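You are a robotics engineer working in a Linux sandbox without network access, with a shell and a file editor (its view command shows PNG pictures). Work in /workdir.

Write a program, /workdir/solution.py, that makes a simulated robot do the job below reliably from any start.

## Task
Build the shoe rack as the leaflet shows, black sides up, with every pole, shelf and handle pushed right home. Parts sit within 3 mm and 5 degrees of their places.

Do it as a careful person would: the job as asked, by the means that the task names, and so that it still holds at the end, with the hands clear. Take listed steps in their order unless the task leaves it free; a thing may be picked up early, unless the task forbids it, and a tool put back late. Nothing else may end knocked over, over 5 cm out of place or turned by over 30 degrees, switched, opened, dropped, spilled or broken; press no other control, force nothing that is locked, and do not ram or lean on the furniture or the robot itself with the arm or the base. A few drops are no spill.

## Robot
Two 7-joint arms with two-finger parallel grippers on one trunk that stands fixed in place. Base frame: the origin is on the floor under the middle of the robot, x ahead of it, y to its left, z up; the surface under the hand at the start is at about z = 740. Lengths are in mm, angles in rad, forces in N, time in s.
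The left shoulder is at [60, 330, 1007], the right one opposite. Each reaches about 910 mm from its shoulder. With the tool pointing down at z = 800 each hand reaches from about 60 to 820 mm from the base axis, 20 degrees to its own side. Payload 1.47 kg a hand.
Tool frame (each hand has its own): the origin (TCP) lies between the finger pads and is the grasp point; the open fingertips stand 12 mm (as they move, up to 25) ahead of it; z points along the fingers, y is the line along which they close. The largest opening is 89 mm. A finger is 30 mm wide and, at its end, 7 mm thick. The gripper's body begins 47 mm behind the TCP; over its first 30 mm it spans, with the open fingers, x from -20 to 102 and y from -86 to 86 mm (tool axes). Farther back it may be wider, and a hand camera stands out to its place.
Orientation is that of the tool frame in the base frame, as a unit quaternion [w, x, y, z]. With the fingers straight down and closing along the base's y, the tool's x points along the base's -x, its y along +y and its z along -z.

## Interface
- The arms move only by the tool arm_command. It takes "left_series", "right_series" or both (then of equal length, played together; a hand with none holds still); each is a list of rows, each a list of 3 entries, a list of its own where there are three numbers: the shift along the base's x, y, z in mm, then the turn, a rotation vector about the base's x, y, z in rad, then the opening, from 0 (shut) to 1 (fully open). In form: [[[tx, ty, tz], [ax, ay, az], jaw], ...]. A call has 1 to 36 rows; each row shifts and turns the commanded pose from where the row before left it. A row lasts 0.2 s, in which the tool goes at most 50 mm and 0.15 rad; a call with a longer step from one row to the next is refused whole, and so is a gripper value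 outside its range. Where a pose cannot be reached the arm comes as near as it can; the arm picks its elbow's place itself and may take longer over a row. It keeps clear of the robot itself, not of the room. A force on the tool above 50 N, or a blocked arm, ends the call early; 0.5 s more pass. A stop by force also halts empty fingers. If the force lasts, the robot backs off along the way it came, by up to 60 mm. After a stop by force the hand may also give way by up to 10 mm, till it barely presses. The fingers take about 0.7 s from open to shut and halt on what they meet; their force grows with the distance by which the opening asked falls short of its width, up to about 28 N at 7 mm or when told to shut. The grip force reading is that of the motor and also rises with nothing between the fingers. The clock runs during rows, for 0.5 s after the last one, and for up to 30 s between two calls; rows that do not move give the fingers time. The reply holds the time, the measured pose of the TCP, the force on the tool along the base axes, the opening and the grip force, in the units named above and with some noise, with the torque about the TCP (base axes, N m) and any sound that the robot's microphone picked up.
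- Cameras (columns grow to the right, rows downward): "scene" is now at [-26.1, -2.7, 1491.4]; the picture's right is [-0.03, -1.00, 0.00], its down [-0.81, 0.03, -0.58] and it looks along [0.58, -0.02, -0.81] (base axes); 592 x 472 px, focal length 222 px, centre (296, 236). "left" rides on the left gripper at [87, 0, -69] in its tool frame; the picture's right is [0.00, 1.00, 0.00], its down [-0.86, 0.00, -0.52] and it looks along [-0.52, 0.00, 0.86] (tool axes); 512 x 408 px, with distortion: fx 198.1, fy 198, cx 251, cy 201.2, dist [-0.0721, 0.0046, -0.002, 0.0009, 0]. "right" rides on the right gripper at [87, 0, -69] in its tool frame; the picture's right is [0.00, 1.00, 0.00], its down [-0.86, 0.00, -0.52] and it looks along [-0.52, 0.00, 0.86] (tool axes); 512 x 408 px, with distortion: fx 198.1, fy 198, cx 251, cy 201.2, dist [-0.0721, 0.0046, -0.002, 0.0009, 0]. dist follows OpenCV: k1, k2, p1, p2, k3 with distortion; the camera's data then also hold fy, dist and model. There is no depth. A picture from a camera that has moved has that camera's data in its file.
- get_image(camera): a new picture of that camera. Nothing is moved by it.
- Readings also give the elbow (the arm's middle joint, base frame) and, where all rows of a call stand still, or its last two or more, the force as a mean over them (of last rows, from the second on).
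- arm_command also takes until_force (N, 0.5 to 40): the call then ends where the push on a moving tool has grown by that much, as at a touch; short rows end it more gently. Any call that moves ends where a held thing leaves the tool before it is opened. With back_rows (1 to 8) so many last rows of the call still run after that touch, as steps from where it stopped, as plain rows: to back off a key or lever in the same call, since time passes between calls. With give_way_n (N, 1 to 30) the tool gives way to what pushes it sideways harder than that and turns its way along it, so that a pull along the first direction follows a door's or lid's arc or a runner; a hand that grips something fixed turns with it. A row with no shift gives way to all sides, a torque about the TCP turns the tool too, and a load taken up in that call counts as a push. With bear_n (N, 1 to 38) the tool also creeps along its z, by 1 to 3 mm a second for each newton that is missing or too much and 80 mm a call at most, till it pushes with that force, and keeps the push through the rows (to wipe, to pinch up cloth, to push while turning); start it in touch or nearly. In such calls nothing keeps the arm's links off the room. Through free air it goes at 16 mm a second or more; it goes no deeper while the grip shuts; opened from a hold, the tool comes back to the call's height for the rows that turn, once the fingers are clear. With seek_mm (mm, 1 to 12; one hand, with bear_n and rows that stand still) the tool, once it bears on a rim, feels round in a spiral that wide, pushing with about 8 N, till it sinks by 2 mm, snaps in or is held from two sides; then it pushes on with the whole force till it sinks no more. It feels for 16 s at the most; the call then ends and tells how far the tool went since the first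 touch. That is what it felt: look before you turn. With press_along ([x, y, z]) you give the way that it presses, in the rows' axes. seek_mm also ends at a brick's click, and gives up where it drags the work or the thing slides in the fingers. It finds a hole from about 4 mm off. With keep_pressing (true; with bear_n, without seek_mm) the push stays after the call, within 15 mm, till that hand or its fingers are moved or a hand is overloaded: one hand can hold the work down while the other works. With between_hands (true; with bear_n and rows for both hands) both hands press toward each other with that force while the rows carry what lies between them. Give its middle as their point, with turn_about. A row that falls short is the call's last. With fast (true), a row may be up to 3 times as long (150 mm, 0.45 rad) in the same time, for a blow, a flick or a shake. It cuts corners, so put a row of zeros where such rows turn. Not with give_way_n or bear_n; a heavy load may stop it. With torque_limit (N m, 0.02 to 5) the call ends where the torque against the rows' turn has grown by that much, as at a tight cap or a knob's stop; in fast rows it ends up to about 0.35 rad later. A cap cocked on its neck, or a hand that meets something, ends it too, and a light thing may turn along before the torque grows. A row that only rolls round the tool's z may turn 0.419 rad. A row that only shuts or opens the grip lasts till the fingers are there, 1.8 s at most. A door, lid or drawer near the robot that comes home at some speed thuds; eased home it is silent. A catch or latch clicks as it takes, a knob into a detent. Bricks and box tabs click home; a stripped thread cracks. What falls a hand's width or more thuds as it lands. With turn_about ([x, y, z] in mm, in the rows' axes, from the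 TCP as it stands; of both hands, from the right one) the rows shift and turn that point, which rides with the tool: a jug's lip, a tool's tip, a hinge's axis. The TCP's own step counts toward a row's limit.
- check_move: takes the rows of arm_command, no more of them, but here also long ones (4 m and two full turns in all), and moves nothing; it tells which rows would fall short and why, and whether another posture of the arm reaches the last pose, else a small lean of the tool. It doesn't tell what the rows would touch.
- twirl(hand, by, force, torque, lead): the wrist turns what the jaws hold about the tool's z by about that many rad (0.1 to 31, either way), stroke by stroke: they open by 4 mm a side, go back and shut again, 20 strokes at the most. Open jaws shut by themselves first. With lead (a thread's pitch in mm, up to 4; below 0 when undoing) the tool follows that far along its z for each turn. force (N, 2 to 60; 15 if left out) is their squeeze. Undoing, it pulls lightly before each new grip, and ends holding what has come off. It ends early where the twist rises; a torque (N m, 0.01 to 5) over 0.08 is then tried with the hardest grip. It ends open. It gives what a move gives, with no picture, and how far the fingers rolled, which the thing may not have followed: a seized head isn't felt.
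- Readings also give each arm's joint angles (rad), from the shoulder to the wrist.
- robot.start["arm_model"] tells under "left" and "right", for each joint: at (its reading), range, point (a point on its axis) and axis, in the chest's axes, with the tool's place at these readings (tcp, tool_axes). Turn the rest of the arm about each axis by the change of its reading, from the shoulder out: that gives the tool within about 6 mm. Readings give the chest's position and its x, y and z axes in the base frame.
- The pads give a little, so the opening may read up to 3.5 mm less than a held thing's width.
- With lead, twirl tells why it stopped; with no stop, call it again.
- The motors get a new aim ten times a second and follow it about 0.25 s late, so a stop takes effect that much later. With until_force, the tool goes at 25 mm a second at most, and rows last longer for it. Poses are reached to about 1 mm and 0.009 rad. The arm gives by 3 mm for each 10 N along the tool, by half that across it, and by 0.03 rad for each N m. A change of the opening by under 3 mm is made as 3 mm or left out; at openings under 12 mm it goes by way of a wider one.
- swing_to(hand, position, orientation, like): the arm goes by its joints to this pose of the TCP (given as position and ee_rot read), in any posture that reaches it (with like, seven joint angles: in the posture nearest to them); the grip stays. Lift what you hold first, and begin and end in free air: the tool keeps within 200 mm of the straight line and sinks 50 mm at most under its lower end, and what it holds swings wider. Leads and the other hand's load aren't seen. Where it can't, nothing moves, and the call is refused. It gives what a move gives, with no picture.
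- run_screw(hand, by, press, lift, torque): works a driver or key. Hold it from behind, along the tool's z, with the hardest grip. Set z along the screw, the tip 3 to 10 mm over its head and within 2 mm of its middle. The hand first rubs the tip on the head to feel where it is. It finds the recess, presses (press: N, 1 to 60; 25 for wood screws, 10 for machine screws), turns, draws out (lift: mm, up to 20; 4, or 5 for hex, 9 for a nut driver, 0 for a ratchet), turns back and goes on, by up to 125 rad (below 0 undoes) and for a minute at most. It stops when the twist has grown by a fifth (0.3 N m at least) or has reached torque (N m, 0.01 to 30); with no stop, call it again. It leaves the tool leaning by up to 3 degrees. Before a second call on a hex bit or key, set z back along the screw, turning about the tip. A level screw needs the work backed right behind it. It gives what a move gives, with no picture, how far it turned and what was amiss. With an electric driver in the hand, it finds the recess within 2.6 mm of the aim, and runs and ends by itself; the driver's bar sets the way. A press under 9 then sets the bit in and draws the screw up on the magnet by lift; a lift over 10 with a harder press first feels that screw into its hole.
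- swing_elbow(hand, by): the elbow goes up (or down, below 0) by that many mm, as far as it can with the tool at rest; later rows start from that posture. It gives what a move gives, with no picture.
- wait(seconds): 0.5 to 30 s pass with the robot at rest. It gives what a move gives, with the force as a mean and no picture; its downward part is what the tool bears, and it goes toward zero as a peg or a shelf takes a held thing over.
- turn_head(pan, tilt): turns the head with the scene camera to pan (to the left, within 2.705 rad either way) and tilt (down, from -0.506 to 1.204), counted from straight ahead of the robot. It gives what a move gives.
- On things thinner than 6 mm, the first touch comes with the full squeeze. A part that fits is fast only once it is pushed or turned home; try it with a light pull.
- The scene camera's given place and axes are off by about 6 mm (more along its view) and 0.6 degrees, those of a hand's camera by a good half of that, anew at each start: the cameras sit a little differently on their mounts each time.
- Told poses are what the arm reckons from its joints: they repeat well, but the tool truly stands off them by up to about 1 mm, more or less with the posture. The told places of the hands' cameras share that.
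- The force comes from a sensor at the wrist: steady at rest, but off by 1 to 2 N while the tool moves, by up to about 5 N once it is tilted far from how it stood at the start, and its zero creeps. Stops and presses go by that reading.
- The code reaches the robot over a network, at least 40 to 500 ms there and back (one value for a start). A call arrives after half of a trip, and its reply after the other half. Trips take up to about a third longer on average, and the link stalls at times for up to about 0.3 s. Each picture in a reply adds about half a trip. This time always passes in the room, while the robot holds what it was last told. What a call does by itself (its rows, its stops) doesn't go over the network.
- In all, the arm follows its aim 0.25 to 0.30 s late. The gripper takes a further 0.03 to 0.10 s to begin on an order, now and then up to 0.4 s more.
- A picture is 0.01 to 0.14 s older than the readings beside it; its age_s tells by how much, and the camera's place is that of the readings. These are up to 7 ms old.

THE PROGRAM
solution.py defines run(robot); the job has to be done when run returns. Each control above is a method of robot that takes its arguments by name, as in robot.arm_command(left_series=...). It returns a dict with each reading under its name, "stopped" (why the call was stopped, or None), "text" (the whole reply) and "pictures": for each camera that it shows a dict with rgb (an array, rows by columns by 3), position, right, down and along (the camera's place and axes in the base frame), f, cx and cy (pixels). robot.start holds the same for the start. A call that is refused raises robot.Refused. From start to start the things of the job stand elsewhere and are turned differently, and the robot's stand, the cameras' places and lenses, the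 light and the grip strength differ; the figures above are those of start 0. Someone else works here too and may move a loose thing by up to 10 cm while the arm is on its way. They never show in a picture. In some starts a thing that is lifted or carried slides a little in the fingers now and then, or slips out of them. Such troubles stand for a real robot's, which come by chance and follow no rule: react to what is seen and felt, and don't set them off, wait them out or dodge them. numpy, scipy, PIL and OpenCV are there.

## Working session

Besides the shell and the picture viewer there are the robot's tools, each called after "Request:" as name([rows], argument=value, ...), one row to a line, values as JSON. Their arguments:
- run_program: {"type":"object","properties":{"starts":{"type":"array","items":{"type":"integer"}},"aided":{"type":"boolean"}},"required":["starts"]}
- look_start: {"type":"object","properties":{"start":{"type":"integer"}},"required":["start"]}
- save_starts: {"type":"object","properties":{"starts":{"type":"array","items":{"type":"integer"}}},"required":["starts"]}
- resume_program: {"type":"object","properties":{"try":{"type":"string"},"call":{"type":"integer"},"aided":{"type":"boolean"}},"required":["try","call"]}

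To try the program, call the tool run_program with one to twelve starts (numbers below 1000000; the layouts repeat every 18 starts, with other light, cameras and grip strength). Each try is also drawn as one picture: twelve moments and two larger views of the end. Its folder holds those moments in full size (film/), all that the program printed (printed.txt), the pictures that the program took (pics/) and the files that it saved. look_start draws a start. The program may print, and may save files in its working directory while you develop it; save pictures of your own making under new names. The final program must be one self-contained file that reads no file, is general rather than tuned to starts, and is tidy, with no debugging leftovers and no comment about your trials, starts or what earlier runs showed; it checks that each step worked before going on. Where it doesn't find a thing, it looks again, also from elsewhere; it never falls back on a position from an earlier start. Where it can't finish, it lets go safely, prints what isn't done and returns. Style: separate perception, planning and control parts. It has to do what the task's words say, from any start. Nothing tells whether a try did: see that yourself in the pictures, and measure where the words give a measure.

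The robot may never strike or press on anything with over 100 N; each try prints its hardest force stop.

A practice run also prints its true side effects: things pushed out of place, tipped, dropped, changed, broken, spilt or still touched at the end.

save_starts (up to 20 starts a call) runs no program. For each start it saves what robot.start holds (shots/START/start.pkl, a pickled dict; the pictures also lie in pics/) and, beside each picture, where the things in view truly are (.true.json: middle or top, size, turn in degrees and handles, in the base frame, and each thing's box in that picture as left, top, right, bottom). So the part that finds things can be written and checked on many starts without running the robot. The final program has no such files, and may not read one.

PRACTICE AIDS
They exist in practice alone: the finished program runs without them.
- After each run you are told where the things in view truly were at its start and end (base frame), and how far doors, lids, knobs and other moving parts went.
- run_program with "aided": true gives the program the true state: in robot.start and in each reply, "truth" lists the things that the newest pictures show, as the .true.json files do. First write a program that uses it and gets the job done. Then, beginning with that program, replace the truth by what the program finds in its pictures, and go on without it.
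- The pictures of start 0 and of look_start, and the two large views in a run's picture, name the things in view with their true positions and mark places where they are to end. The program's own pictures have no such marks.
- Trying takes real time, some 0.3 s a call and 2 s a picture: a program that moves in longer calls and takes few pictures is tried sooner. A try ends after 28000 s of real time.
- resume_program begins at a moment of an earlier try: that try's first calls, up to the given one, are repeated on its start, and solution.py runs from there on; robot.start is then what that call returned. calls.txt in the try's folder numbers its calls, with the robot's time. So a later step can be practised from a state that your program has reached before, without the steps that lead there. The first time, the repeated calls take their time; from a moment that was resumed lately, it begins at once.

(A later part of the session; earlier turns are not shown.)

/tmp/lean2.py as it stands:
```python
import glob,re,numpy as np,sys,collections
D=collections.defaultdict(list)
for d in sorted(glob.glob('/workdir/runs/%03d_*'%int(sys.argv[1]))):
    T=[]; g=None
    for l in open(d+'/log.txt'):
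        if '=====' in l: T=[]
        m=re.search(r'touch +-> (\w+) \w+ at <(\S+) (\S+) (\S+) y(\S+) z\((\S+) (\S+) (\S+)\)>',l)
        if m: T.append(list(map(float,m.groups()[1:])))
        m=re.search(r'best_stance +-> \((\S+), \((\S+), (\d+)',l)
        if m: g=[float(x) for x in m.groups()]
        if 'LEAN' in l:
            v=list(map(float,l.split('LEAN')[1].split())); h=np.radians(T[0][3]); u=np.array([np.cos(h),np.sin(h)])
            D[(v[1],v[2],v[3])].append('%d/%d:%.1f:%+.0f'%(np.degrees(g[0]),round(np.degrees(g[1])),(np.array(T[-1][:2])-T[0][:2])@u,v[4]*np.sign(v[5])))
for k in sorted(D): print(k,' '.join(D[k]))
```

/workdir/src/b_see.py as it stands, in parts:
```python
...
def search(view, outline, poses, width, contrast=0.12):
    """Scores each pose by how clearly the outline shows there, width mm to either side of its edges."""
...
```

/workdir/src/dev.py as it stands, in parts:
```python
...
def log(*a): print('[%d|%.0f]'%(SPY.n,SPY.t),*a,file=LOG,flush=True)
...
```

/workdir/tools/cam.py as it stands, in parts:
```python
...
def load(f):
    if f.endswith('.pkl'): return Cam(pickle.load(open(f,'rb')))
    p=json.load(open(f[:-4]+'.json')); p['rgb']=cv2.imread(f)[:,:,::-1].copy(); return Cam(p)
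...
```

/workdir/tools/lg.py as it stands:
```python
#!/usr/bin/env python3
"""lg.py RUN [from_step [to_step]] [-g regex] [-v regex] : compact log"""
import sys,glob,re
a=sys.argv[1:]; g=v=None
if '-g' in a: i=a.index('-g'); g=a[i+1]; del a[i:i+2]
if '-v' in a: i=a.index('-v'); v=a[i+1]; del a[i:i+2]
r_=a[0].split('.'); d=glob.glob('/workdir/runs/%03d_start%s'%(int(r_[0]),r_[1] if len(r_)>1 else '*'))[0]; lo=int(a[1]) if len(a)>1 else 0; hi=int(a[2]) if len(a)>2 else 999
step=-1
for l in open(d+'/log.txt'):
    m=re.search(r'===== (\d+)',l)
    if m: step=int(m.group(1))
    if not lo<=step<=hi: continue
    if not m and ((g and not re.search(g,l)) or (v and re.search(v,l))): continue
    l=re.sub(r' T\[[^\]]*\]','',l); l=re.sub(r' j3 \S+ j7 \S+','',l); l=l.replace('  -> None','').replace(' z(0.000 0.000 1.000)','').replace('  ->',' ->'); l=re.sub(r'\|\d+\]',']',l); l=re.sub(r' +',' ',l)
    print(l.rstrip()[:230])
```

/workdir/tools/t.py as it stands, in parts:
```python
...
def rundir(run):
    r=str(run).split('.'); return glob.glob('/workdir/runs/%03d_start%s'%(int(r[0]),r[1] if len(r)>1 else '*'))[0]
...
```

Request:
run_program(starts=[124,133,134,135,136,137,138,139,140,141,142,143], aided=true)

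```text
start 124: the program ran to its end; ended at 1311 s after 768 calls; force stops 0; side effects: none; picture: runs/070_start124/film.png
truly, at the start (base frame, mm): cloth shelf middle [480.0, -20.0, 763.0], turned -90.0 degrees; cloth shelf middle [481.0, 435.0, 763.0], turned 1.0 degrees; cloth shelf middle [529.0, -478.0, 763.0], turned 0.0 degrees; steel pole middle [666.0, 167.0, 825.0], turned -87.0 degrees; steel pole middle [671.0, 117.0, 825.0], turned -87.0 degrees; steel pole middle [670.0, 70.0, 825.0], turned -87.0 degrees; steel pole middle [673.0, 19.0, 825.0], turned -87.0 degrees; sleeved panel middle [504.0, 231.0, 812.0], turned -87.0 degrees; sleeved panel middle [492.0, -270.0, 812.0], turned -89.0 degrees; steel pole middle [675.0, -31.0, 825.0], turned -87.0 degrees; steel pole middle [680.0, -79.0, 825.0], turned -87.0 degrees; steel pole middle [683.0, -133.0, 825.0], turned -88.0 degrees; steel pole middle [685.0, -181.0, 825.0], turned -87.0 degrees; sleeved panel middle [502.0, 281.0, 812.0], turned -87.0 degrees; sleeved panel middle [493.0, -320.0, 812.0], turned -89.0 degrees; rack handle middle [307.0, 171.0, 748.0], turned 3.0 degrees
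truly, at the end (base frame, mm): cloth shelf middle [488.0, -20.0, 763.0], turned -92.0 degrees; cloth shelf middle [488.0, -19.0, 934.0], turned -92.0 degrees; cloth shelf middle [487.0, -19.0, 1105.0], turned 88.0 degrees; sleeved panel middle [494.0, 183.0, 846.0], turned -91.0 degrees; sleeved panel middle [482.0, -223.0, 846.0], turned -91.0 degrees; steel pole middle [380.0, -219.0, 1019.0], turned -139.0 degrees; sleeved panel middle [493.0, 184.0, 1017.0], turned -92.0 degrees; sleeved panel middle [482.0, -221.0, 1017.0], turned -92.0 degrees; rack handle middle [493.0, 183.0, 1152.0], turned 88.0 degrees; rack handle middle [481.0, -222.0, 1151.0], turned -92.0 degrees
NOT DONE []
calls 768 clock 1311.0 cpu 31

start 133: the program ran to its end; ended at 1190 s after 760 calls; force stops 0; side effects: none; picture: runs/070_start133/film.png
truly, at the start (base frame, mm): cloth shelf middle [477.0, -14.0, 763.0], turned -93.0 degrees; cloth shelf middle [475.0, 455.0, 763.0], turned 0.0 degrees; cloth shelf middle [486.0, -493.0, 763.0], turned 0.0 degrees; steel pole middle [647.0, 117.0, 825.0], turned -71.0 degrees; steel pole middle [665.0, 70.0, 825.0], turned -71.0 degrees; steel pole middle [678.0, 25.0, 825.0], turned -71.0 degrees; steel pole middle [695.0, -23.0, 825.0], turned -71.0 degrees; sleeved panel middle [500.0, 247.0, 812.0], turned -85.0 degrees; sleeved panel middle [507.0, -289.0, 812.0], turned -85.0 degrees; steel pole middle [711.0, -70.0, 825.0], turned -71.0 degrees; steel pole middle [729.0, -115.0, 825.0], turned -71.0 degrees; steel pole middle [748.0, -166.0, 825.0], turned -71.0 degrees; steel pole middle [763.0, -211.0, 825.0], turned -71.0 degrees; sleeved panel middle [496.0, 296.0, 812.0], turned -85.0 degrees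; sleeved panel middle [512.0, -339.0, 812.0], turned -85.0 degrees; rack handle middle [267.0, 124.0, 748.0], turned 0.0 degrees
truly, at the end (base frame, mm): cloth shelf middle [478.0, -15.0, 763.0], turned -92.0 degrees; cloth shelf middle [478.0, -15.0, 934.0], turned -92.0 degrees; cloth shelf middle [477.0, -16.0, 1105.0], turned 88.0 degrees; sleeved panel middle [487.0, 188.0, 846.0], turned -92.0 degrees; sleeved panel middle [470.0, -218.0, 846.0], turned -92.0 degrees; sleeved panel middle [486.0, 187.0, 1017.0], turned -92.0 degrees; sleeved panel middle [470.0, -217.0, 1017.0], turned -92.0 degrees; rack handle middle [486.0, 187.0, 1152.0], turned 88.0 degrees; rack handle middle [469.0, -218.0, 1151.0], turned -92.0 degrees
NOT DONE []
calls 760 clock 1190.2 cpu 32

start 134: the program ran to its end; ended at 1273 s after 782 calls; force stops 0; side effects: none; picture: runs/070_start134/film.png
truly, at the start (base frame, mm): cloth shelf middle [476.0, -22.0, 763.0], turned -90.0 degrees; cloth shelf middle [481.0, 455.0, 763.0], turned -178.0 degrees; cloth shelf middle [501.0, -504.0, 763.0], turned 2.0 degrees; steel pole middle [715.0, 141.0, 825.0], turned -98.0 degrees; steel pole middle [710.0, 90.0, 825.0], turned -98.0 degrees; steel pole middle [701.0, 44.0, 825.0], turned -98.0 degrees; steel pole middle [694.0, -7.0, 825.0], turned -98.0 degrees; sleeved panel middle [475.0, 251.0, 812.0], turned -92.0 degrees; sleeved panel middle [551.0, -276.0, 812.0], turned -89.0 degrees; steel pole middle [687.0, -56.0, 825.0], turned -98.0 degrees; steel pole middle [683.0, -104.0, 825.0], turned -98.0 degrees; steel pole middle [677.0, -158.0, 825.0], turned -98.0 degrees; steel pole middle [670.0, -205.0, 825.0], turned -98.0 degrees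; sleeved panel middle [476.0, 301.0, 812.0], turned -92.0 degrees; sleeved panel middle [552.0, -326.0, 812.0], turned -89.0 degrees; rack handle middle [285.0, 97.0, 748.0], turned 3.0 degrees
truly, at the end (base frame, mm): cloth shelf middle [476.0, -24.0, 763.0], turned -90.0 degrees; cloth shelf middle [476.0, -24.0, 934.0], turned 90.0 degrees; cloth shelf middle [475.0, -24.0, 1105.0], turned 90.0 degrees; sleeved panel middle [476.0, 178.0, 846.0], turned -90.0 degrees; sleeved panel middle [477.0, -227.0, 846.0], turned -90.0 degrees; steel pole middle [375.0, -227.0, 1019.0], turned -146.0 degrees; sleeved panel middle [476.0, 178.0, 1017.0], turned -90.0 degrees; sleeved panel middle [477.0, -226.0, 1017.0], turned -90.0 degrees; rack handle middle [475.0, 178.0, 1152.0], turned 90.0 degrees; rack handle middle [476.0, -227.0, 1151.0], turned -90.0 degrees
NOT DONE []
calls 782 clock 1273.1 cpu 32

start 135: the program ran to its end; ended at 1151 s after 790 calls; force stops 0; side effects: none; picture: runs/070_start135/film.png
truly, at the start (base frame, mm): cloth shelf middle [480.0, -70.0, 763.0], turned -90.0 degrees; cloth shelf middle [475.0, 405.0, 763.0], turned 0.0 degrees; cloth shelf middle [462.0, -534.0, 763.0], turned 7.0 degrees; steel pole middle [665.0, 95.0, 825.0], turned -93.0 degrees; steel pole middle [665.0, 44.0, 825.0], turned -93.0 degrees; steel pole middle [660.0, -3.0, 825.0], turned -93.0 degrees; steel pole middle [657.0, -54.0, 825.0], turned -93.0 degrees; sleeved panel middle [555.0, 204.0, 812.0], turned -86.0 degrees; sleeved panel middle [552.0, -315.0, 812.0], turned -91.0 degrees; steel pole middle [655.0, -104.0, 825.0], turned -93.0 degrees; steel pole middle [655.0, -152.0, 825.0], turned -93.0 degrees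; steel pole middle [653.0, -206.0, 825.0], turned -93.0 degrees; steel pole middle [650.0, -254.0, 825.0], turned -93.0 degrees; sleeved panel middle [552.0, 254.0, 812.0], turned -86.0 degrees; sleeved panel middle [551.0, -365.0, 812.0], turned -91.0 degrees; rack handle middle [292.0, 93.0, 748.0], turned -6.0 degrees
truly, at the end (base frame, mm): cloth shelf middle [457.0, -176.0, 763.0], turned -77.0 degrees; cloth shelf middle [457.0, -176.0, 934.0], turned -77.0 degrees; cloth shelf middle [457.0, -176.0, 1105.0], turned 103.0 degrees; sleeved panel middle [410.0, 19.0, 846.0], turned -77.0 degrees; sleeved panel middle [504.0, -375.0, 846.0], turned -77.0 degrees; steel pole middle [405.0, -396.0, 1019.0], turned -83.0 degrees; sleeved panel middle [410.0, 19.0, 1017.0], turned -77.0 degrees; sleeved panel middle [504.0, -375.0, 1017.0], turned -77.0 degrees; rack handle middle [411.0, 21.0, 1152.0], turned 103.0 degrees; rack handle middle [504.0, -373.0, 1151.0], turned -77.0 degrees
NOT DONE []
calls 790 clock 1151.1 cpu 32

start 136: the program ran to its end; ended at 1295 s after 762 calls; force stops 0; side effects: none; picture: runs/070_start136/film.png
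truly, at the start (base frame, mm): cloth shelf middle [480.0, -20.0, 763.0], turned -90.0 degrees; cloth shelf middle [446.0, 461.0, 763.0], turned -3.0 degrees; cloth shelf middle [549.0, -495.0, 763.0], turned 0.0 degrees; steel pole middle [695.0, 138.0, 825.0], turned -97.0 degrees; steel pole middle [691.0, 88.0, 825.0], turned -97.0 degrees; steel pole middle [683.0, 41.0, 825.0], turned -97.0 degrees; steel pole middle [677.0, -9.0, 825.0], turned -97.0 degrees; sleeved panel middle [524.0, 239.0, 812.0], turned -97.0 degrees; sleeved panel middle [523.0, -288.0, 812.0], turned -85.0 degrees; steel pole middle [671.0, -59.0, 825.0], turned -97.0 degrees; steel pole middle [668.0, -107.0, 825.0], turned -97.0 degrees; steel pole middle [663.0, -161.0, 825.0], turned -97.0 degrees; steel pole middle [657.0, -208.0, 825.0], turned -97.0 degrees; sleeved panel middle [530.0, 289.0, 812.0], turned -97.0 degrees; sleeved panel middle [527.0, -337.0, 812.0], turned -85.0 degrees; rack handle middle [299.0, 176.0, 748.0], turned -9.0 degrees
truly, at the end (base frame, mm): cloth shelf middle [483.0, -23.0, 763.0], turned -91.0 degrees; cloth shelf middle [483.0, -23.0, 934.0], turned -91.0 degrees; cloth shelf middle [482.0, -23.0, 1105.0], turned 89.0 degrees; sleeved panel middle [485.0, 181.0, 846.0], turned -90.0 degrees; sleeved panel middle [481.0, -225.0, 846.0], turned -91.0 degrees; steel pole middle [379.0, -224.0, 1019.0], turned -126.0 degrees; sleeved panel middle [484.0, 179.0, 1017.0], turned -91.0 degrees; sleeved panel middle [481.0, -224.0, 1017.0], turned -91.0 degrees; rack handle middle [485.0, 180.0, 1152.0], turned 89.0 degrees; rack handle middle [480.0, -225.0, 1151.0], turned -91.0 degrees
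NOT DONE []
calls 762 clock 1294.4 cpu 31

start 137: the program ran to its end; ended at 1168 s after 779 calls; force stops 0; side effects: none; picture: runs/070_start137/film.png
truly, at the start (base frame, mm): cloth shelf middle [474.0, -136.0, 763.0], turned -90.0 degrees; cloth shelf middle [481.0, 337.0, 763.0], turned -1.0 degrees; cloth shelf middle [504.0, -596.0, 763.0], turned 4.0 degrees; steel pole middle [683.0, 42.0, 825.0], turned -91.0 degrees; steel pole middle [685.0, -9.0, 825.0], turned -91.0 degrees; steel pole middle [682.0, -56.0, 825.0], turned -91.0 degrees; steel pole middle [681.0, -107.0, 825.0], turned -91.0 degrees; sleeved panel middle [552.0, 136.0, 812.0], turned -91.0 degrees; sleeved panel middle [522.0, -382.0, 812.0], turned -91.0 degrees; steel pole middle [680.0, -157.0, 825.0], turned -91.0 degrees; steel pole middle [682.0, -205.0, 825.0], turned -91.0 degrees; steel pole middle [682.0, -259.0, 825.0], turned -91.0 degrees; steel pole middle [681.0, -307.0, 825.0], turned -91.0 degrees; sleeved panel middle [553.0, 186.0, 812.0], turned -91.0 degrees; sleeved panel middle [522.0, -432.0, 812.0], turned -91.0 degrees; rack handle middle [282.0, 2.0, 748.0], turned -6.0 degrees
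truly, at the end (base frame, mm): cloth shelf middle [476.0, -138.0, 763.0], turned -90.0 degrees; cloth shelf middle [476.0, -138.0, 934.0], turned -90.0 degrees; cloth shelf middle [476.0, -138.0, 1105.0], turned 90.0 degrees; sleeved panel middle [476.0, 65.0, 846.0], turned -90.0 degrees; sleeved panel middle [476.0, -341.0, 846.0], turned -90.0 degrees; sleeved panel middle [475.0, 65.0, 1017.0], turned -90.0 degrees; sleeved panel middle [476.0, -340.0, 1017.0], turned -90.0 degrees; rack handle middle [475.0, 65.0, 1152.0], turned 90.0 degrees; rack handle middle [476.0, -340.0, 1151.0], turned -90.0 degrees
NOT DONE []
calls 779 clock 1167.7 cpu 32

start 138: the program ran to its end; ended at 1161 s after 782 calls; force stops 0; side effects: none; picture: runs/070_start138/film.png
truly, at the start (base frame, mm): cloth shelf middle [498.0, 65.0, 763.0], turned -91.0 degrees; cloth shelf middle [472.0, 522.0, 763.0], turned 0.0 degrees; cloth shelf middle [562.0, -409.0, 763.0], turned -178.0 degrees; steel pole middle [717.0, 195.0, 825.0], turned -97.0 degrees; steel pole middle [713.0, 144.0, 825.0], turned -96.0 degrees; steel pole middle [706.0, 97.0, 825.0], turned -96.0 degrees; steel pole middle [700.0, 47.0, 825.0], turned -96.0 degrees; sleeved panel middle [483.0, 327.0, 812.0], turned -91.0 degrees; sleeved panel middle [510.0, -196.0, 812.0], turned -96.0 degrees; steel pole middle [694.0, -3.0, 825.0], turned -96.0 degrees; steel pole middle [692.0, -51.0, 825.0], turned -96.0 degrees; steel pole middle [687.0, -105.0, 825.0], turned -97.0 degrees; steel pole middle [681.0, -152.0, 825.0], turned -96.0 degrees; sleeved panel middle [484.0, 377.0, 812.0], turned -91.0 degrees; sleeved panel middle [505.0, -246.0, 812.0], turned -96.0 degrees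; rack handle middle [294.0, 208.0, 748.0], turned -1.0 degrees
truly, at the end (base frame, mm): cloth shelf middle [498.0, 64.0, 763.0], turned -91.0 degrees; cloth shelf middle [498.0, 63.0, 934.0], turned -91.0 degrees; cloth shelf middle [498.0, 63.0, 1105.0], turned -91.0 degrees; sleeved panel middle [502.0, 266.0, 846.0], turned -90.0 degrees; sleeved panel middle [495.0, -138.0, 846.0], turned -91.0 degrees; steel pole middle [393.0, -137.0, 1019.0], turned -117.0 degrees; sleeved panel middle [500.0, 266.0, 1017.0], turned -91.0 degrees; sleeved panel middle [494.0, -138.0, 1017.0], turned -91.0 degrees; rack handle middle [501.0, 266.0, 1152.0], turned 89.0 degrees; rack handle middle [494.0, -139.0, 1151.0], turned -91.0 degrees
NOT DONE []
calls 782 clock 1160.7 cpu 32

start 139: the program ran to its end; ended at 1149 s after 775 calls; force stops 0; side effects: none; picture: runs/070_start139/film.png
truly, at the start (base frame, mm): cloth shelf middle [510.0, -30.0, 763.0], turned -94.0 degrees; cloth shelf middle [441.0, 461.0, 763.0], turned 2.0 degrees; cloth shelf middle [454.0, -497.0, 763.0], turned 0.0 degrees; steel pole middle [676.0, 124.0, 825.0], turned -82.0 degrees; steel pole middle [686.0, 74.0, 825.0], turned -82.0 degrees; steel pole middle [690.0, 27.0, 825.0], turned -82.0 degrees; steel pole middle [696.0, -23.0, 825.0], turned -82.0 degrees; sleeved panel middle [487.0, 245.0, 812.0], turned -99.0 degrees; sleeved panel middle [612.0, -294.0, 812.0], turned -86.0 degrees; steel pole middle [703.0, -73.0, 825.0], turned -82.0 degrees; steel pole middle [712.0, -120.0, 825.0], turned -82.0 degrees; steel pole middle [721.0, -173.0, 825.0], turned -82.0 degrees; steel pole middle [727.0, -221.0, 825.0], turned -82.0 degrees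; sleeved panel middle [494.0, 294.0, 812.0], turned -99.0 degrees; sleeved panel middle [615.0, -344.0, 812.0], turned -86.0 degrees; rack handle middle [286.0, 122.0, 748.0], turned -9.0 degrees
truly, at the end (base frame, mm): cloth shelf middle [512.0, -30.0, 763.0], turned -94.0 degrees; cloth shelf middle [512.0, -30.0, 934.0], turned -94.0 degrees; cloth shelf middle [511.0, -30.0, 1105.0], turned 86.0 degrees; sleeved panel middle [524.0, 171.0, 846.0], turned -94.0 degrees; sleeved panel middle [498.0, -233.0, 846.0], turned -94.0 degrees; steel pole middle [398.0, -226.0, 1019.0], turned -129.0 degrees; sleeved panel middle [524.0, 173.0, 1017.0], turned -94.0 degrees; sleeved panel middle [498.0, -232.0, 1017.0], turned -93.0 degrees; rack handle middle [524.0, 172.0, 1152.0], turned 86.0 degrees; rack handle middle [499.0, -232.0, 1151.0], turned -94.0 degrees
NOT DONE []
calls 775 clock 1148.7 cpu 31

start 140: the program ran to its end; ended at 1354 s after 778 calls; force stops 0; side effects: none; picture: runs/070_start140/film.png
truly, at the start (base frame, mm): cloth shelf middle [488.0, 80.0, 763.0], turned -98.0 degrees; cloth shelf middle [475.0, 555.0, 763.0], turned 0.0 degrees; cloth shelf middle [456.0, -394.0, 763.0], turned 4.0 degrees; steel pole middle [705.0, 162.0, 825.0], turned -94.0 degrees; steel pole middle [704.0, 112.0, 825.0], turned -94.0 degrees; steel pole middle [698.0, 65.0, 825.0], turned -94.0 degrees; steel pole middle [694.0, 14.0, 825.0], turned -94.0 degrees; sleeved panel middle [465.0, 359.0, 812.0], turned -92.0 degrees; sleeved panel middle [484.0, -181.0, 812.0], turned -92.0 degrees; steel pole middle [690.0, -36.0, 825.0], turned -94.0 degrees; steel pole middle [690.0, -84.0, 825.0], turned -94.0 degrees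; steel pole middle [687.0, -138.0, 825.0], turned -94.0 degrees; steel pole middle [683.0, -185.0, 825.0], turned -94.0 degrees; sleeved panel middle [468.0, 409.0, 812.0], turned -92.0 degrees; sleeved panel middle [483.0, -231.0, 812.0], turned -92.0 degrees; rack handle middle [279.0, 196.0, 748.0], turned 0.0 degrees
truly, at the end (base frame, mm): cloth shelf middle [490.0, 78.0, 763.0], turned -98.0 degrees; cloth shelf middle [490.0, 78.0, 934.0], turned -98.0 degrees; cloth shelf middle [489.0, 78.0, 1105.0], turned 82.0 degrees; sleeved panel middle [517.0, 279.0, 846.0], turned -98.0 degrees; sleeved panel middle [463.0, -123.0, 846.0], turned -98.0 degrees; steel pole middle [362.0, -109.0, 1019.0], turned -125.0 degrees; sleeved panel middle [517.0, 279.0, 1017.0], turned -98.0 degrees; sleeved panel middle [463.0, -122.0, 1017.0], turned -97.0 degrees; rack handle middle [516.0, 279.0, 1152.0], turned 82.0 degrees; rack handle middle [462.0, -123.0, 1151.0], turned -98.0 degrees
NOT DONE []
calls 778 clock 1354.3 cpu 32

start 141: the program ran to its end; ended at 1152 s after 769 calls; force stops 0; side effects: none; picture: runs/070_start141/film.png
truly, at the start (base frame, mm): cloth shelf middle [467.0, 98.0, 763.0], turned -91.0 degrees; cloth shelf middle [447.0, 572.0, 763.0], turned 0.0 degrees; cloth shelf middle [556.0, -379.0, 763.0], turned -1.0 degrees; steel pole middle [692.0, 140.0, 825.0], turned -94.0 degrees; steel pole middle [690.0, 89.0, 825.0], turned -94.0 degrees; steel pole middle [684.0, 42.0, 825.0], turned -94.0 degrees; steel pole middle [681.0, -8.0, 825.0], turned -94.0 degrees; sleeved panel middle [514.0, 358.0, 812.0], turned -88.0 degrees; sleeved panel middle [500.0, -185.0, 812.0], turned -90.0 degrees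; steel pole middle [677.0, -58.0, 825.0], turned -94.0 degrees; steel pole middle [676.0, -106.0, 825.0], turned -94.0 degrees; steel pole middle [673.0, -160.0, 825.0], turned -95.0 degrees; steel pole middle [669.0, -208.0, 825.0], turned -94.0 degrees; sleeved panel middle [512.0, 408.0, 812.0], turned -88.0 degrees; sleeved panel middle [500.0, -235.0, 812.0], turned -90.0 degrees; rack handle middle [270.0, 186.0, 748.0], turned 1.0 degrees
truly, at the end (base frame, mm): cloth shelf middle [468.0, 96.0, 763.0], turned -91.0 degrees; cloth shelf middle [468.0, 96.0, 934.0], turned -91.0 degrees; cloth shelf middle [468.0, 96.0, 1105.0], turned 89.0 degrees; sleeved panel middle [473.0, 298.0, 846.0], turned -91.0 degrees; sleeved panel middle [465.0, -107.0, 846.0], turned -91.0 degrees; steel pole middle [362.0, -105.0, 1019.0], turned -123.0 degrees; sleeved panel middle [472.0, 298.0, 1017.0], turned -91.0 degrees; sleeved panel middle [464.0, -107.0, 1017.0], turned -91.0 degrees; rack handle middle [472.0, 298.0, 1152.0], turned 89.0 degrees; rack handle middle [464.0, -107.0, 1151.0], turned -91.0 degrees
NOT DONE []
calls 769 clock 1151.6 cpu 31

start 142: the program ran to its end; ended at 1281 s after 792 calls; force stops 0; side effects: none; picture: runs/070_start142/film.png
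truly, at the start (base frame, mm): cloth shelf middle [480.0, -20.0, 763.0], turned -90.0 degrees; cloth shelf middle [481.0, 435.0, 763.0], turned 1.0 degrees; cloth shelf middle [529.0, -478.0, 763.0], turned 0.0 degrees; steel pole middle [666.0, 167.0, 825.0], turned -87.0 degrees; steel pole middle [671.0, 117.0, 825.0], turned -87.0 degrees; steel pole middle [670.0, 70.0, 825.0], turned -87.0 degrees; steel pole middle [673.0, 19.0, 825.0], turned -87.0 degrees; sleeved panel middle [504.0, 231.0, 812.0], turned -87.0 degrees; sleeved panel middle [492.0, -270.0, 812.0], turned -89.0 degrees; steel pole middle [675.0, -31.0, 825.0], turned -87.0 degrees; steel pole middle [680.0, -79.0, 825.0], turned -87.0 degrees; steel pole middle [683.0, -133.0, 825.0], turned -88.0 degrees; steel pole middle [685.0, -181.0, 825.0], turned -87.0 degrees; sleeved panel middle [502.0, 281.0, 812.0], turned -87.0 degrees; sleeved panel middle [493.0, -320.0, 812.0], turned -89.0 degrees; rack handle middle [307.0, 171.0, 748.0], turned 3.0 degrees
truly, at the end (base frame, mm): cloth shelf middle [488.0, -20.0, 763.0], turned -92.0 degrees; cloth shelf middle [488.0, -20.0, 934.0], turned -92.0 degrees; cloth shelf middle [487.0, -20.0, 1105.0], turned 88.0 degrees; sleeved panel middle [495.0, 183.0, 846.0], turned -92.0 degrees; sleeved panel middle [481.0, -223.0, 846.0], turned -92.0 degrees; steel pole middle [379.0, -218.0, 1019.0], turned -139.0 degrees; sleeved panel middle [493.0, 182.0, 1017.0], turned -92.0 degrees; sleeved panel middle [481.0, -221.0, 1017.0], turned -91.0 degrees; rack handle middle [494.0, 183.0, 1152.0], turned 88.0 degrees; rack handle middle [480.0, -222.0, 1151.0], turned -92.0 degrees
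(step 7 call 205) right panel on shelf 1: the part slipped out of the right hand
(step 17 call 602) left handle: the handle did not come between the fingers
NOT DONE []
calls 792 clock 1280.6 cpu 33

start 143: the program ran to its end; ended at 1178 s after 787 calls; force stops 0; side effects: none; picture: runs/070_start143/film.png
truly, at the start (base frame, mm): cloth shelf middle [530.0, -120.0, 763.0], turned -90.0 degrees; cloth shelf middle [529.0, 359.0, 763.0], turned 1.0 degrees; cloth shelf middle [631.0, -586.0, 763.0], turned -1.0 degrees; steel pole middle [686.0, 27.0, 825.0], turned -79.0 degrees; steel pole middle [699.0, -22.0, 825.0], turned -79.0 degrees; steel pole middle [705.0, -68.0, 825.0], turned -79.0 degrees; steel pole middle [715.0, -118.0, 825.0], turned -79.0 degrees; sleeved panel middle [569.0, 153.0, 812.0], turned -94.0 degrees; sleeved panel middle [623.0, -386.0, 812.0], turned -92.0 degrees; steel pole middle [725.0, -167.0, 825.0], turned -79.0 degrees; steel pole middle [737.0, -214.0, 825.0], turned -79.0 degrees; steel pole middle [748.0, -267.0, 825.0], turned -79.0 degrees; steel pole middle [758.0, -314.0, 825.0], turned -79.0 degrees; sleeved panel middle [572.0, 203.0, 812.0], turned -94.0 degrees; sleeved panel middle [622.0, -436.0, 812.0], turned -92.0 degrees; rack handle middle [337.0, 23.0, 748.0], turned 8.0 degrees
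truly, at the end (base frame, mm): cloth shelf middle [530.0, -123.0, 763.0], turned -90.0 degrees; cloth shelf middle [530.0, -123.0, 934.0], turned -90.0 degrees; cloth shelf middle [529.0, -123.0, 1105.0], turned 90.0 degrees; sleeved panel middle [531.0, 81.0, 846.0], turned -90.0 degrees; sleeved panel middle [529.0, -326.0, 846.0], turned -90.0 degrees; steel pole middle [427.0, -325.0, 1019.0], turned -68.0 degrees; sleeved panel middle [529.0, 80.0, 1017.0], turned -90.0 degrees; sleeved panel middle [529.0, -325.0, 1017.0], turned -90.0 degrees; rack handle middle [530.0, 80.0, 1152.0], turned 90.0 degrees; rack handle middle [528.0, -325.0, 1151.0], turned -90.0 degrees
NOT DONE []
calls 787 clock 1178.2 cpu 32
```

```bash
cd /workdir; python3 /tmp/lean2.py 70 | sed -E 's/-?[0-9]+\/[0-9]+:-?[0-9.]+://g'; cat > tmp/racktrack.py <<'E'
import pickle,glob,sys,numpy as np
sys.path.insert(0,'/workdir/tools'); from t import rundir
for run in sys.argv[1:]:
    last=None
    for f in sorted(glob.glob(rundir(run)+'/v0*.pkl')):
        m=pickle.load(open(f,'rb')); ts=[t for t in m['truth'] or [] if t['name'].endswith('shelf') and abs(t['yaw']%180-90)<25 and abs(t['centre'][1])<260 and t['tilt']<2 and min(abs(t['centre'][2]-z) for z in (763,934,1105))<3]
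        if not ts: continue
        t=min(ts,key=lambda t:t['centre'][2]); c=np.array(t['centre'][:2]); n=int(f[-8:-4])
        if last is not None and np.linalg.norm(c-last[1])>6: print(run,last[0],'->',n,last[1],c,t['yaw'])
        last=(n,c)
E
python3 tmp/racktrack.py $(ls runs | grep -E '^0(64|69|70)' | sed -E 's/0([0-9]+)_start/\1./')
```

```text
(0.0, -1.0, -1.0) -0 -1 -1 -0 +1 -1 -0 -0 -0 -0 -0 -1
(0.0, -1.0, 1.0) -0 +0 +1 +1 -1 -1 +1 -0 +1 -1 -0 -1
(0.0, 1.0, -1.0) +2 +1 +2 +2 +3 +3 +3 +2 +3 +2 +3 +0
(0.0, 1.0, 1.0) -1 -1 -1 -1 -2 -1 -1 -1 -1 -1 -1 -2
(1.0, -1.0, -1.0) -3 +1 -3 -1 -3 -4 -3 -3 -3 -5 -3 +0
(1.0, -1.0, 1.0) -0 -1 -1 +1 -0 -1 +0 -1 +1 -1 +1 -1
(1.0, 1.0, -1.0) +1 +2 +1 +2 +2 +2 +1 +2 +1 +1 +2 +2
(1.0, 1.0, 1.0) -2 +1 -2 -1 -2 -2 -2 -2 -2 -2 -2 -1
69.124 597 -> 599 [482. -22.] [485. -13.] -92.0
69.124 690 -> 710 [485. -13.] [576. -21.] -82.0
69.125 499 -> 508 [ 531. -121.] [ 533. -157.] -94.0
70.124 584 -> 586 [481. -21.] [487. -19.] -91.0
70.135 636 -> 699 [482. -72.] [ 457. -176.] -77.0
70.142 596 -> 598 [481. -21.] [487. -20.] -92.0
```

```bash
cd /workdir; python3 tools/lg.py 70.135 17 18 -v 'best_|find_on_table|find_shelf_outline|steady_force|raise_elbow' | awk -F'[][]' '$2>=634 && $2<=712' | cut -c1-175; python3 tools/lg.py 70.142 17 17 -v 'best_|find_on_table|find_shelf_outline|steady_force|raise_elbow' | awk -F'[][]' '$2>=592 && $2<=618' | cut -c1-175
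```

```text
[634] >> left hand out of reach, approached as far as the arm can: row 1
[635] travel left at <407.9 52.3 1221.9 y0.10 z(0.001 -0.804 -0.595)> F[0.3 0.2 0.1] o14.9 sw15 other [ 0.5 -0.1 16.5]
[636] view 636 left
[636] HELD handle truth-belief [-0.1 -0.7 1.2] tilt 50 yaw 90.0
[636] find_held_handle -> <399.6 75.9 1173.7 y-90.01 z(0.001 0.642 0.767)>
[636] route [(408, 51, 1263), (488, 152, 1263), (488, 152, 1218)] gap 24 stretch 466
[637] travel left at <448.2 102.3 1262.5 y0.18 z(0.003 -0.980 -0.198)> F[-0.1 -0.2 0.5] o14.9 sw22 other [ 0.5 -0.2 16.5]
[638] travel left at <488.2 153.3 1217.2 y0.39 z(0.007 -0.973 0.232)> F[ 0.2 -0.2 0.6] o14.9 sw13 other [ 0.9 -0.1 16.6]
[640] travel left at <487.8 151.4 1197.3 y0.36 z(0.005 -0.971 0.239)> F[0. 0. 0.2] o14.9 sw9 other [ 0.6 -0.1 16.9]
[643] align left at <488.0 152.0 1197.5 y0.39 z(0.007 -0.971 0.239)> F[0.6 0.1 0.4] o14.9 sw9 other [ 0.6 0. 16.6]
[648] press -> 1186.943 left at <488.2 152.2 1182.8 y0.39 z(0.007 -0.970 0.241)> F[ 0.8 -0.3 3.2] o14.9 sw5 other [ 0.3 -0.5 16.6]
[652] press -> 1177.039 left at <488.8 152.4 1172.8 y0.25 z(0.004 -0.969 0.247)> F[-0.4 0.5 36.2] o14.9 sw-1 other [ 1.1 -0.2 16.3]
[653] ease_off left at <488.7 152.4 1173.2 y0.32 z(0.006 -0.969 0.248)> F[0.1 0.7 5.3] o14.9 sw-0 other [ 0.7 -0.7 16.7]
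[657] grip -> 29.700 left at <488.5 151.7 1172.8 y0.11 z(0.001 -0.967 0.254)> F[0.4 0. 0.9] o29.7 sw-2 other [ 0.8 -0.3 16.7]
[659] ease_off right at <497.5 -271.4 1140.3 y7.92 z(0.087 0.012 -0.996)> F[ 0.5 -0.1 2.4] o0.0 sw0
[660] travel right at <497.4 -271.4 1162.0 y7.92 z(0.087 0.012 -0.996)> F[ 0.7 -0.4 1.3] o0.0 sw0
[661] grip -> 0.000 left at <488.2 210.1 1158.0 y0.11 z(0.001 -0.967 0.254)> F[0.3 0. 0.9] o0.0 sw-15
[661] route [(491, 125, 1233)] gap 47 stretch 601
[662] travel left at <489.7 181.7 1182.8 y-6.80 z(-0.069 -0.939 -0.336)> F[0.4 0.3 0.5] o0.0 sw-23
[663] travel left at <490.3 152.9 1208.0 y-16.74 z(-0.042 -0.587 -0.808)> F[0.4 0.4 0.5] o0.0 sw-45
[664] >> left hand out of reach, approached as far as the arm can: row 1
[665] travel left at <491.3 124.5 1232.8 y-25.89 z(0.071 -0.041 -0.997)> F[ 0.2 0.2 -0.1] o0.0 sw-43
[666] >> left hand out of reach, approached as far as the arm can: row 1
[666] align left at <491.3 124.6 1232.8 y-25.78 z(0.069 -0.040 -0.997)> F[0.6 0.5 0.3] o0.0 sw-26
[667] touch -> True left at <491.1 124.3 1213.0 y-25.89 z(0.069 -0.040 -0.997)> F[ 0.7 -0.2 0.3] o0.0 sw-19
[671] press -> 1185.780 left at <491.0 124.7 1210.9 y-25.77 z(0.068 -0.042 -0.997)> F[ 0.3 0.2 44.8] o0.0 sw-18
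[672] ease_off left at <491.3 124.7 1211.7 y-25.78 z(0.069 -0.040 -0.997)> F[ 0.3 -0.3 3.4] o0.0 sw-17
[673] travel left at <491.7 123.6 1232.5 y-25.31 z(0.079 -0.040 -0.996)> F[ 0.4 -0.3 0.1] o0.0 sw-23
[673] press_home -> -0.220
[673] route [(552, 127, 1235)] gap 80 stretch 601
[674] travel left at <552.1 127.3 1234.5 y-22.36 z(0.238 -0.094 -0.967)> F[ 0.3 -0.3 -0.1] o0.0 sw-26
[674] align left at <552.1 127.3 1234.5 y-22.36 z(0.238 -0.094 -0.967)> F[ 0.3 -0.3 -0.1] o0.0 sw-26
[675] touch -> True left at <552.9 127.3 1214.1 y-22.34 z(0.240 -0.096 -0.966)> F[0.5 0. 0.8] o0.0 sw-21
[680] press -> 1185.687 left at <553.3 127.5 1212.7 y-22.44 z(0.234 -0.097 -0.968)> F[ 0.2 0.1 37.1] o0.0 sw-21
[681] ease_off left at <553.1 127.4 1213.5 y-22.43 z(0.237 -0.100 -0.966)> F[0. 0.1 3.8] o0.0 sw-20
[682] travel left at <552.8 127.4 1234.5 y-22.48 z(0.245 -0.099 -0.964)> F[ 0.4 0.1 -0.1] o0.0 sw-23
[682] press_home -> -0.313
[682] route [(426, 123, 1233)] gap 80 stretch 596
[683] travel left at <426.1 123.3 1232.7 y-29.36 z(0.083 -0.045 -0.996)> F[0.3 0. 0.3] o0.0 sw-30
[683] align left at <426.1 123.3 1232.7 y-29.36 z(0.083 -0.045 -0.996)> F[0.3 0. 0.3] o0.0 sw-30
[684] touch -> True left at <426.5 123.0 1212.5 y-29.36 z(0.083 -0.045 -0.996)> F[ 0.4 -0.2 0.5] o0.0 sw-33
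[688] press -> 1185.748 left at <426.5 123.2 1211.1 y-29.37 z(0.088 -0.044 -0.995)> F[ 0.5 -0.3 37.5] o0.0 sw-34
[689] ease_off left at <426.4 123.4 1212.2 y-29.36 z(0.084 -0.043 -0.996)> F[ 0.6 -0.1 2.9] o0.0 sw-34
[690] travel left at <425.8 124.0 1233.0 y-29.32 z(0.074 -0.042 -0.996)> F[ 0.5 0. -0.2] o0.0 sw-31
[690] press_home -> -0.252
[690] ===== 18 right handle
[690] route [(426, 123, 1273), (300, 367, 1273), (300, 367, 1180)] gap 18 stretch 600
[691] travel left at <299.5 367.8 1179.9 y8.72 z(-0.004 -0.002 -1.000)> F[ 0.6 -0.1 0. ] o0.0 sw-40
[692] >> the left wrist leant on something, up to 17 N
[692] swing_to left at <299.8 366.9 1180.4 y8.83 z(0.004 0.000 -1.000)> F[ 0.1 -0.1 -0.2] o0.0 sw0
[692] route [(498, -271, 1220), (300, -513, 1220), (300, -513, 1180)] gap 9 stretch 568
[693] travel right at <398.5 -391.9 1219.5 y-14.96 z(0.046 -0.004 -0.999)> F[ 1.1 -0.2 0.7] o0.0 sw6
[694] travel right at <299.7 -512.6 1180.2 y-37.20 z(0.001 0.002 -1.000)> F[ 0.6 -0.3 1.2] o0.0 sw19
[695] grip -> 26.100 right at <299.8 -512.5 1180.1 y-37.20 z(0.001 0.002 -1.000)> F[ 0.6 -0.4 1.2] o26.1 sw19
[695] route [(277, -210, 921)] gap 33 stretch 477
[696] travel right at <287.7 -361.8 1049.8 y-63.49 z(0.129 0.026 -0.991)> F[ 0.3 -0.6 1.4] o26.1 sw-5
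[697] travel right at <277.1 -210.7 921.1 y-89.59 z(0.259 -0.009 -0.966)> F[ 0.7 -0.4 1.2] o26.1 sw-56
[698] >> right hand out of reach, approached as far as the arm can: row 1
[699] view 699 right
[699] find_handle -> <253.8 -226.8 748.5 y-4.20>
[699] route [(302, -238, 801)] gap 24 stretch 182
[700] travel right at <301.7 -238.0 800.5 y-94.08 z(0.208 -0.016 -0.978)> F[ 0.9 -0.2 1. ] o26.1 sw-3
[701] view 701 right
[702] align right at <302.4 -238.1 801.6 y-94.08 z(0.208 -0.016 -0.978)> F[1. 0. 0.8] o26.1 sw-3
[703] touch -> True right at <302.5 -237.4 768.3 y-94.00 z(0.208 -0.016 -0.978)> F[ 0.7 -0.2 2.2] o26.1 sw-4
[705] grip -> 14.900 right at <302.3 -238.4 769.2 y-94.08 z(0.208 -0.016 -0.978)> F[ 1. -0.2 1.4] o14.9 sw-4
[706] route [(262, -367, 1057)] gap 21 stretch 287
[707] travel right at <262.1 -367.7 1056.7 y-93.92 z(0.208 -0.016 -0.978)> F[1.1 0. 1. ] o14.9 sw37
[707] route [(395, 266, 1317)] gap 158 stretch 548
[708] travel left at <395.2 265.9 1316.5 y-10.95 z(0.334 -0.066 -0.940)> F[-0.1 -0.2 0.4] o0.0 sw-8
[709] grip -> 60.100 left at <395.1 265.9 1316.7 y-10.95 z(0.334 -0.066 -0.940)> F[0.2 0.2 0. ] o60.1 sw-8
[710] view 710 left
[710] HELD handle truth-belief [171.2 377.9 115.1] tilt 0 yaw 103.0
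[710] find_rack_end -> (<455.1 -177.8 1082.0 y13.44>, 0.904)
[710] track_rack -> 107.968
[711] grip -> 0.000 left at <395.1 265.9 1316.7 y-10.95 z(0.334 -0.066 -0.940)> F[0.1 0. 0. ] o0.0 sw-8
[711] route [(417, 11, 1233)] gap 131 stretch 602
[712] travel left at <418.2 11.6 1231.9 y-41.99 z(0.066 -0.057 -0.996)> F[0.9 0.2 0.1] o0.0 sw5
[592] travel left at <287.9 275.4 1050.2 y55.43 z(0.122 -0.035 -0.992)> F[-0.5 -0.2 0.1] o25.8 sw-42
[593] >> left hand out of reach, approached as far as the arm can: row 1
[594] travel left at <277.9 131.4 920.3 y90.44 z(0.250 0.007 -0.968)> F[-0.2 -0.1 -0.2] o25.8 sw-56
[595] >> left hand out of reach, approached as far as the arm can: row 1
[596] view 596 left
[596] find_handle -> <282.8 169.9 748.5 y2.63>
[596] route [(331, 180, 801)] gap -16 stretch 226
[597] travel left at <330.5 180.2 800.6 y92.79 z(0.205 0.013 -0.979)> F[-0.6 -0.2 -0.3] o25.8 sw-3
[598] view 598 left
[599] align left at <331.5 180.3 800.5 y92.79 z(0.208 0.013 -0.978)> F[-0.8 -0.3 -0.3] o25.8 sw-3
[600] touch -> True left at <332.2 179.5 778.7 y92.74 z(0.205 0.005 -0.979)> F[-0.7 -0.5 -0.3] o25.8 sw-3
[601] grip -> 25.800 left at <332.2 179.6 778.6 y92.74 z(0.205 0.005 -0.979)> F[-0.8 -0.4 -0.2] o25.8 sw-3
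[602] travel left at <330.3 181.2 800.5 y92.79 z(0.205 0.013 -0.979)> F[-0.6 -0.4 -0.3] o25.8 sw-4
[602] EXC Mishap('the handle did not come between the fingers')
[602] ===== 17 left handle
[602] route [(300, 419, 1180)] gap -16 stretch 457
[603] travel left at <314.8 299.7 990.4 y56.27 z(0.107 -0.027 -0.994)> F[-0.4 -0.2 -0.4] o25.8 sw20
[604] travel left at <299.6 419.6 1180.4 y20.15 z(0.002 0.000 -1.000)> F[-0.7 -0.3 -0.3] o25.8 sw52
[605] >> left hand out of reach, approached as far as the arm can: row 1
[606] grip -> 25.800 left at <299.9 419.7 1180.4 y20.15 z(0.001 0.004 -1.000)> F[-0.2 -0.2 -0.2] o25.8 sw22
[606] route [(289, 178, 921)] gap 28 stretch 457
[607] travel left at <293.8 299.9 1050.9 y56.28 z(0.130 -0.032 -0.991)> F[-0.2 -0.1 -0.2] o25.8 sw-11
[608] travel left at <288.6 179.8 921.2 y92.84 z(0.255 0.020 -0.967)> F[-0.6 -0.5 -0.1] o25.8 sw-49
[609] >> left hand out of reach, approached as far as the arm can: row 1
[610] view 610 left
[610] find_handle -> <282.9 170.0 748.5 y2.85>
[610] route [(332, 180, 801)] gap -16 stretch 205
[611] travel left at <332.1 182.0 801.1 y92.78 z(0.201 0.012 -0.980)> F[-0.3 -0.7 0. ] o25.8 sw-5
[612] view 612 left
[613] align left at <331.8 180.5 801.3 y92.69 z(0.202 0.010 -0.979)> F[-0.5 -0.4 0.1] o25.8 sw-5
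[614] touch -> True left at <331.1 180.2 768.2 y92.62 z(0.201 0.012 -0.980)> F[-1.8 0.9 4.2] o25.8 sw-3
[616] grip -> 15.000 left at <331.2 180.5 769.0 y92.69 z(0.202 0.010 -0.979)> F[-0.2 -0.2 0.3] o15.0 sw-3
[617] route [(261, 270, 1057)] gap -13 stretch 292
[618] travel left at <261.0 270.4 1056.7 y92.69 z(0.202 0.010 -0.979)> F[-0.6 -0.1 -0.5] o15.0 sw-4
[618] route [(402, -220, 1317)] gap 133 stretch 555
```

View /workdir/runs/070_start135/film.png

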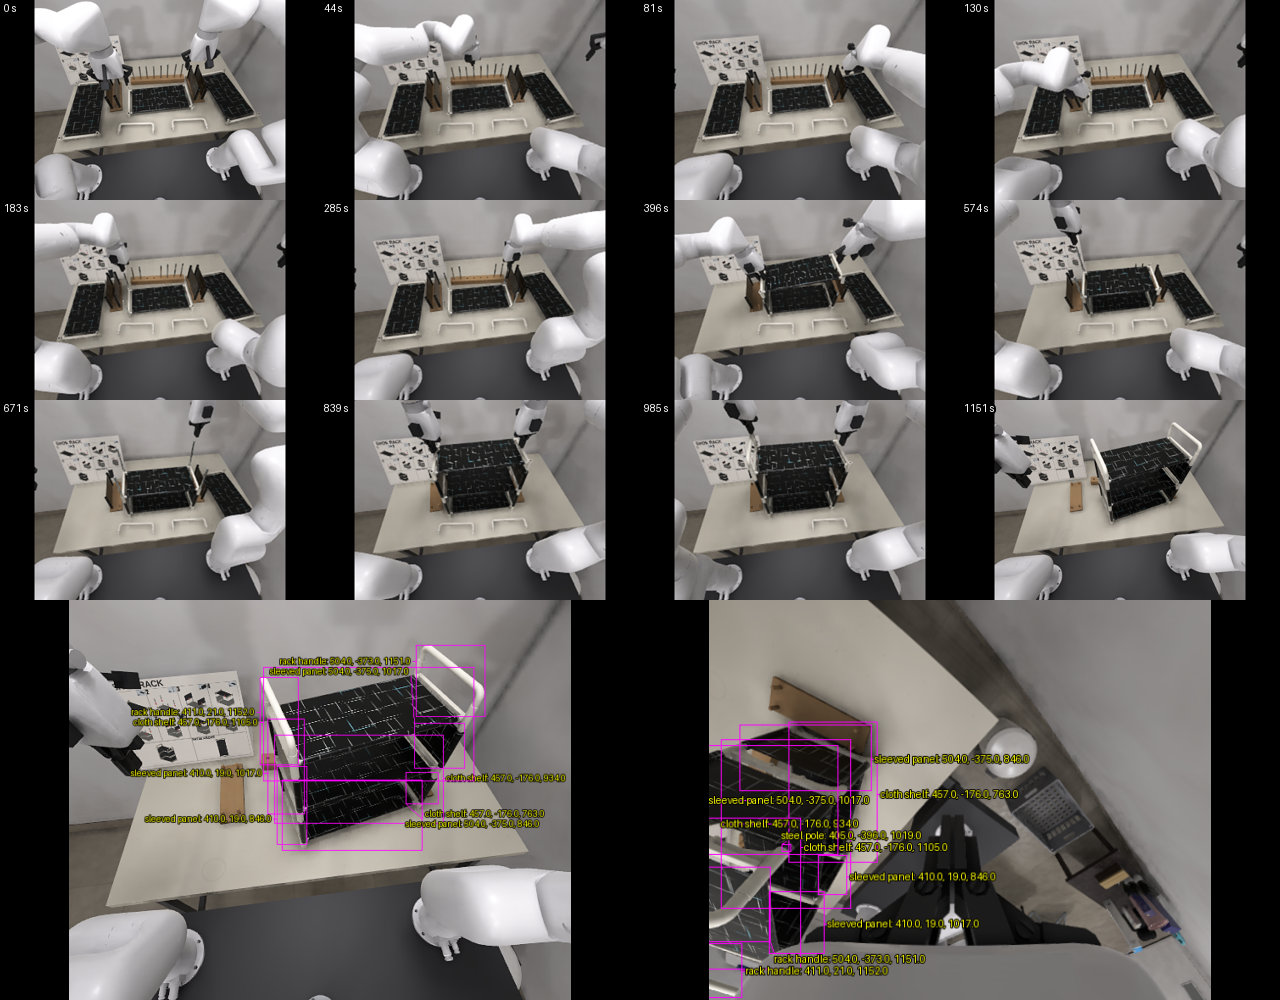

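```bash
cd /workdir; grep -n -E "^\[(66[1-6]|69[0-2])\|" runs/070_start135/log.txt | grep -E "left at" | sed -E 's/F\[.*T\[[^]]*\]//' | cut -c1-150; python3 - <<'E'
import pickle,glob,re,collections
s=pickle.load(open('/workdir/runs/070_start135/s18.pkl','rb')); print(s['reading']['left_joint angles']); m=s['start']['arm_model']['left']; print(m['range'])
s=pickle.load(open('/workdir/runs/070_start135/s19.pkl','rb')); print(s['reading']['left_joint angles'])
C=collections.Counter(); n=0
for d in sorted(glob.glob('/workdir/runs/06[049]_*')+glob.glob('/workdir/runs/070_*')):
    L=open(d+'/log.txt').read().split('\n'); st=0; n+=1; prev={}
    for l in L:
        if m:=re.search(r'===== (\d+)',l): st=int(m[1])
        if 'leant' in l: print(d[-12:],st,l[:90])
        if m:=re.search(r'(\w+) +-> \S+ (left|right) at .* j3 (\S+) j7 (\S+) sw(\S+)',l):
            if m[1]=='swing_to' and st>0: C[st,m[2]]+=1; print('  ',d[-12:],st,m[2],prev[m[2]],'->',m.groups()[2:]) if st>15 else 0
            prev[m[2]]=m.groups()[2:]
print(n,sorted(C.items()))
E
```

```text
925:[661|964] grip  -> 0.000 left at <488.2 210.1 1158.0 y0.11 z(0.001 -0.967 0.254)>  o0.0 j3 -1.32 j7 -0.63 sw-15
928:[662|966] travel  -> None left at <489.7 181.7 1182.8 y-6.80 z(-0.069 -0.939 -0.336)>  o0.0 j3 -1.88 j7 -0.56 sw-23
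929:[663|968] travel  -> None left at <490.3 152.9 1208.0 y-16.74 z(-0.042 -0.587 -0.808)>  o0.0 j3 -1.96 j7 -0.51 sw-45
931:[664|969] raise_elbow  -> None left at <489.9 152.1 1208.0 y-16.76 z(-0.044 -0.590 -0.806)>  o0.0 j3 -1.94 j7 -0.39 sw-23
932:[665|970] travel  -> None left at <491.3 124.5 1232.8 y-25.89 z(0.071 -0.041 -0.997)>  o0.0 j3 -1.64 j7 -0.34 sw-43
934:[666|972] raise_elbow  -> None left at <491.3 124.6 1232.8 y-25.78 z(0.069 -0.040 -0.997)>  o0.0 j3 -1.40 j7 -0.22 sw-26
935:[666|972] align  -> None left at <491.3 124.6 1232.8 y-25.78 z(0.069 -0.040 -0.997)>  o0.0 j3 -1.40 j7 -0.22 sw-26
957:[690|1004] travel  -> None left at <425.8 124.0 1233.0 y-29.32 z(0.074 -0.042 -0.996)>  o0.0 j3 -2.10 j7 -0.28 sw-31
961:[691|1008] travel  -> None left at <299.5 367.8 1179.9 y8.72 z(-0.004 -0.002 -1.000)>  o0.0 j3 -2.78 j7 -0.41 sw-40
963:[692|1013] swing_to  -> None left at <299.8 366.9 1180.4 y8.83 z(0.004 0.000 -1.000)>  o0.0 j3 -0.00 j7 0.00 sw0
[2.248, 0.354, -2.105, 1.407, 0.349, 1.824, -0.281]
[[-3.05433, 3.05433], [-2.02458, 2.05949], [-3.05433, 3.05433], [-0.05236, 3.15905], [-3.05433, 3.05433], [-1.65806, 3.10669], [-3.05433, 3.05433]]
[0.035, -0.679, 0.126, 1.997, 0.08, 1.819, -0.112]
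   064_start108 18 right ('-2.79', '-0.29', '-27') -> ('0.01', '-0.01', '-0')
   064_start109 18 right ('-2.81', '-0.29', '-29') -> ('-0.01', '0.00', '1')
   064_start111 18 left ('-2.80', '-0.26', '-27') -> ('-0.01', '0.01', '1')
   064_start113 18 right ('-2.83', '-0.26', '-26') -> ('-0.01', '0.00', '1')
   064_start114 18 right ('-2.82', '-0.27', '-26') -> ('0.00', '-0.00', '-0')
   069_start124 18 left ('-2.85', '-0.28', '-27') -> ('-0.01', '0.01', '1')
069_start124 18 [707|1242]   >> the right wrist leant on something, up to 10 N
069_start124 18 [708|1244]   >> the right wrist leant on something, up to 5 N
   069_start127 18 left ('-2.77', '-0.37', '-35') -> ('0.01', '-0.01', '-1')
   070_start133 18 left ('-2.84', '-0.28', '-28') -> ('-0.01', '0.01', '1')
070_start135 18 [692|1013]   >> the left wrist leant on something, up to 17 N
   070_start135 18 left ('-2.78', '-0.41', '-40') -> ('-0.00', '0.00', '0')
   070_start136 18 right ('-2.83', '-0.26', '-25') -> ('-0.01', '0.01', '1')
37 [((2, 'left'), 1), ((10, 'left'), 3), ((18, 'left'), 5), ((18, 'right'), 5)]
```

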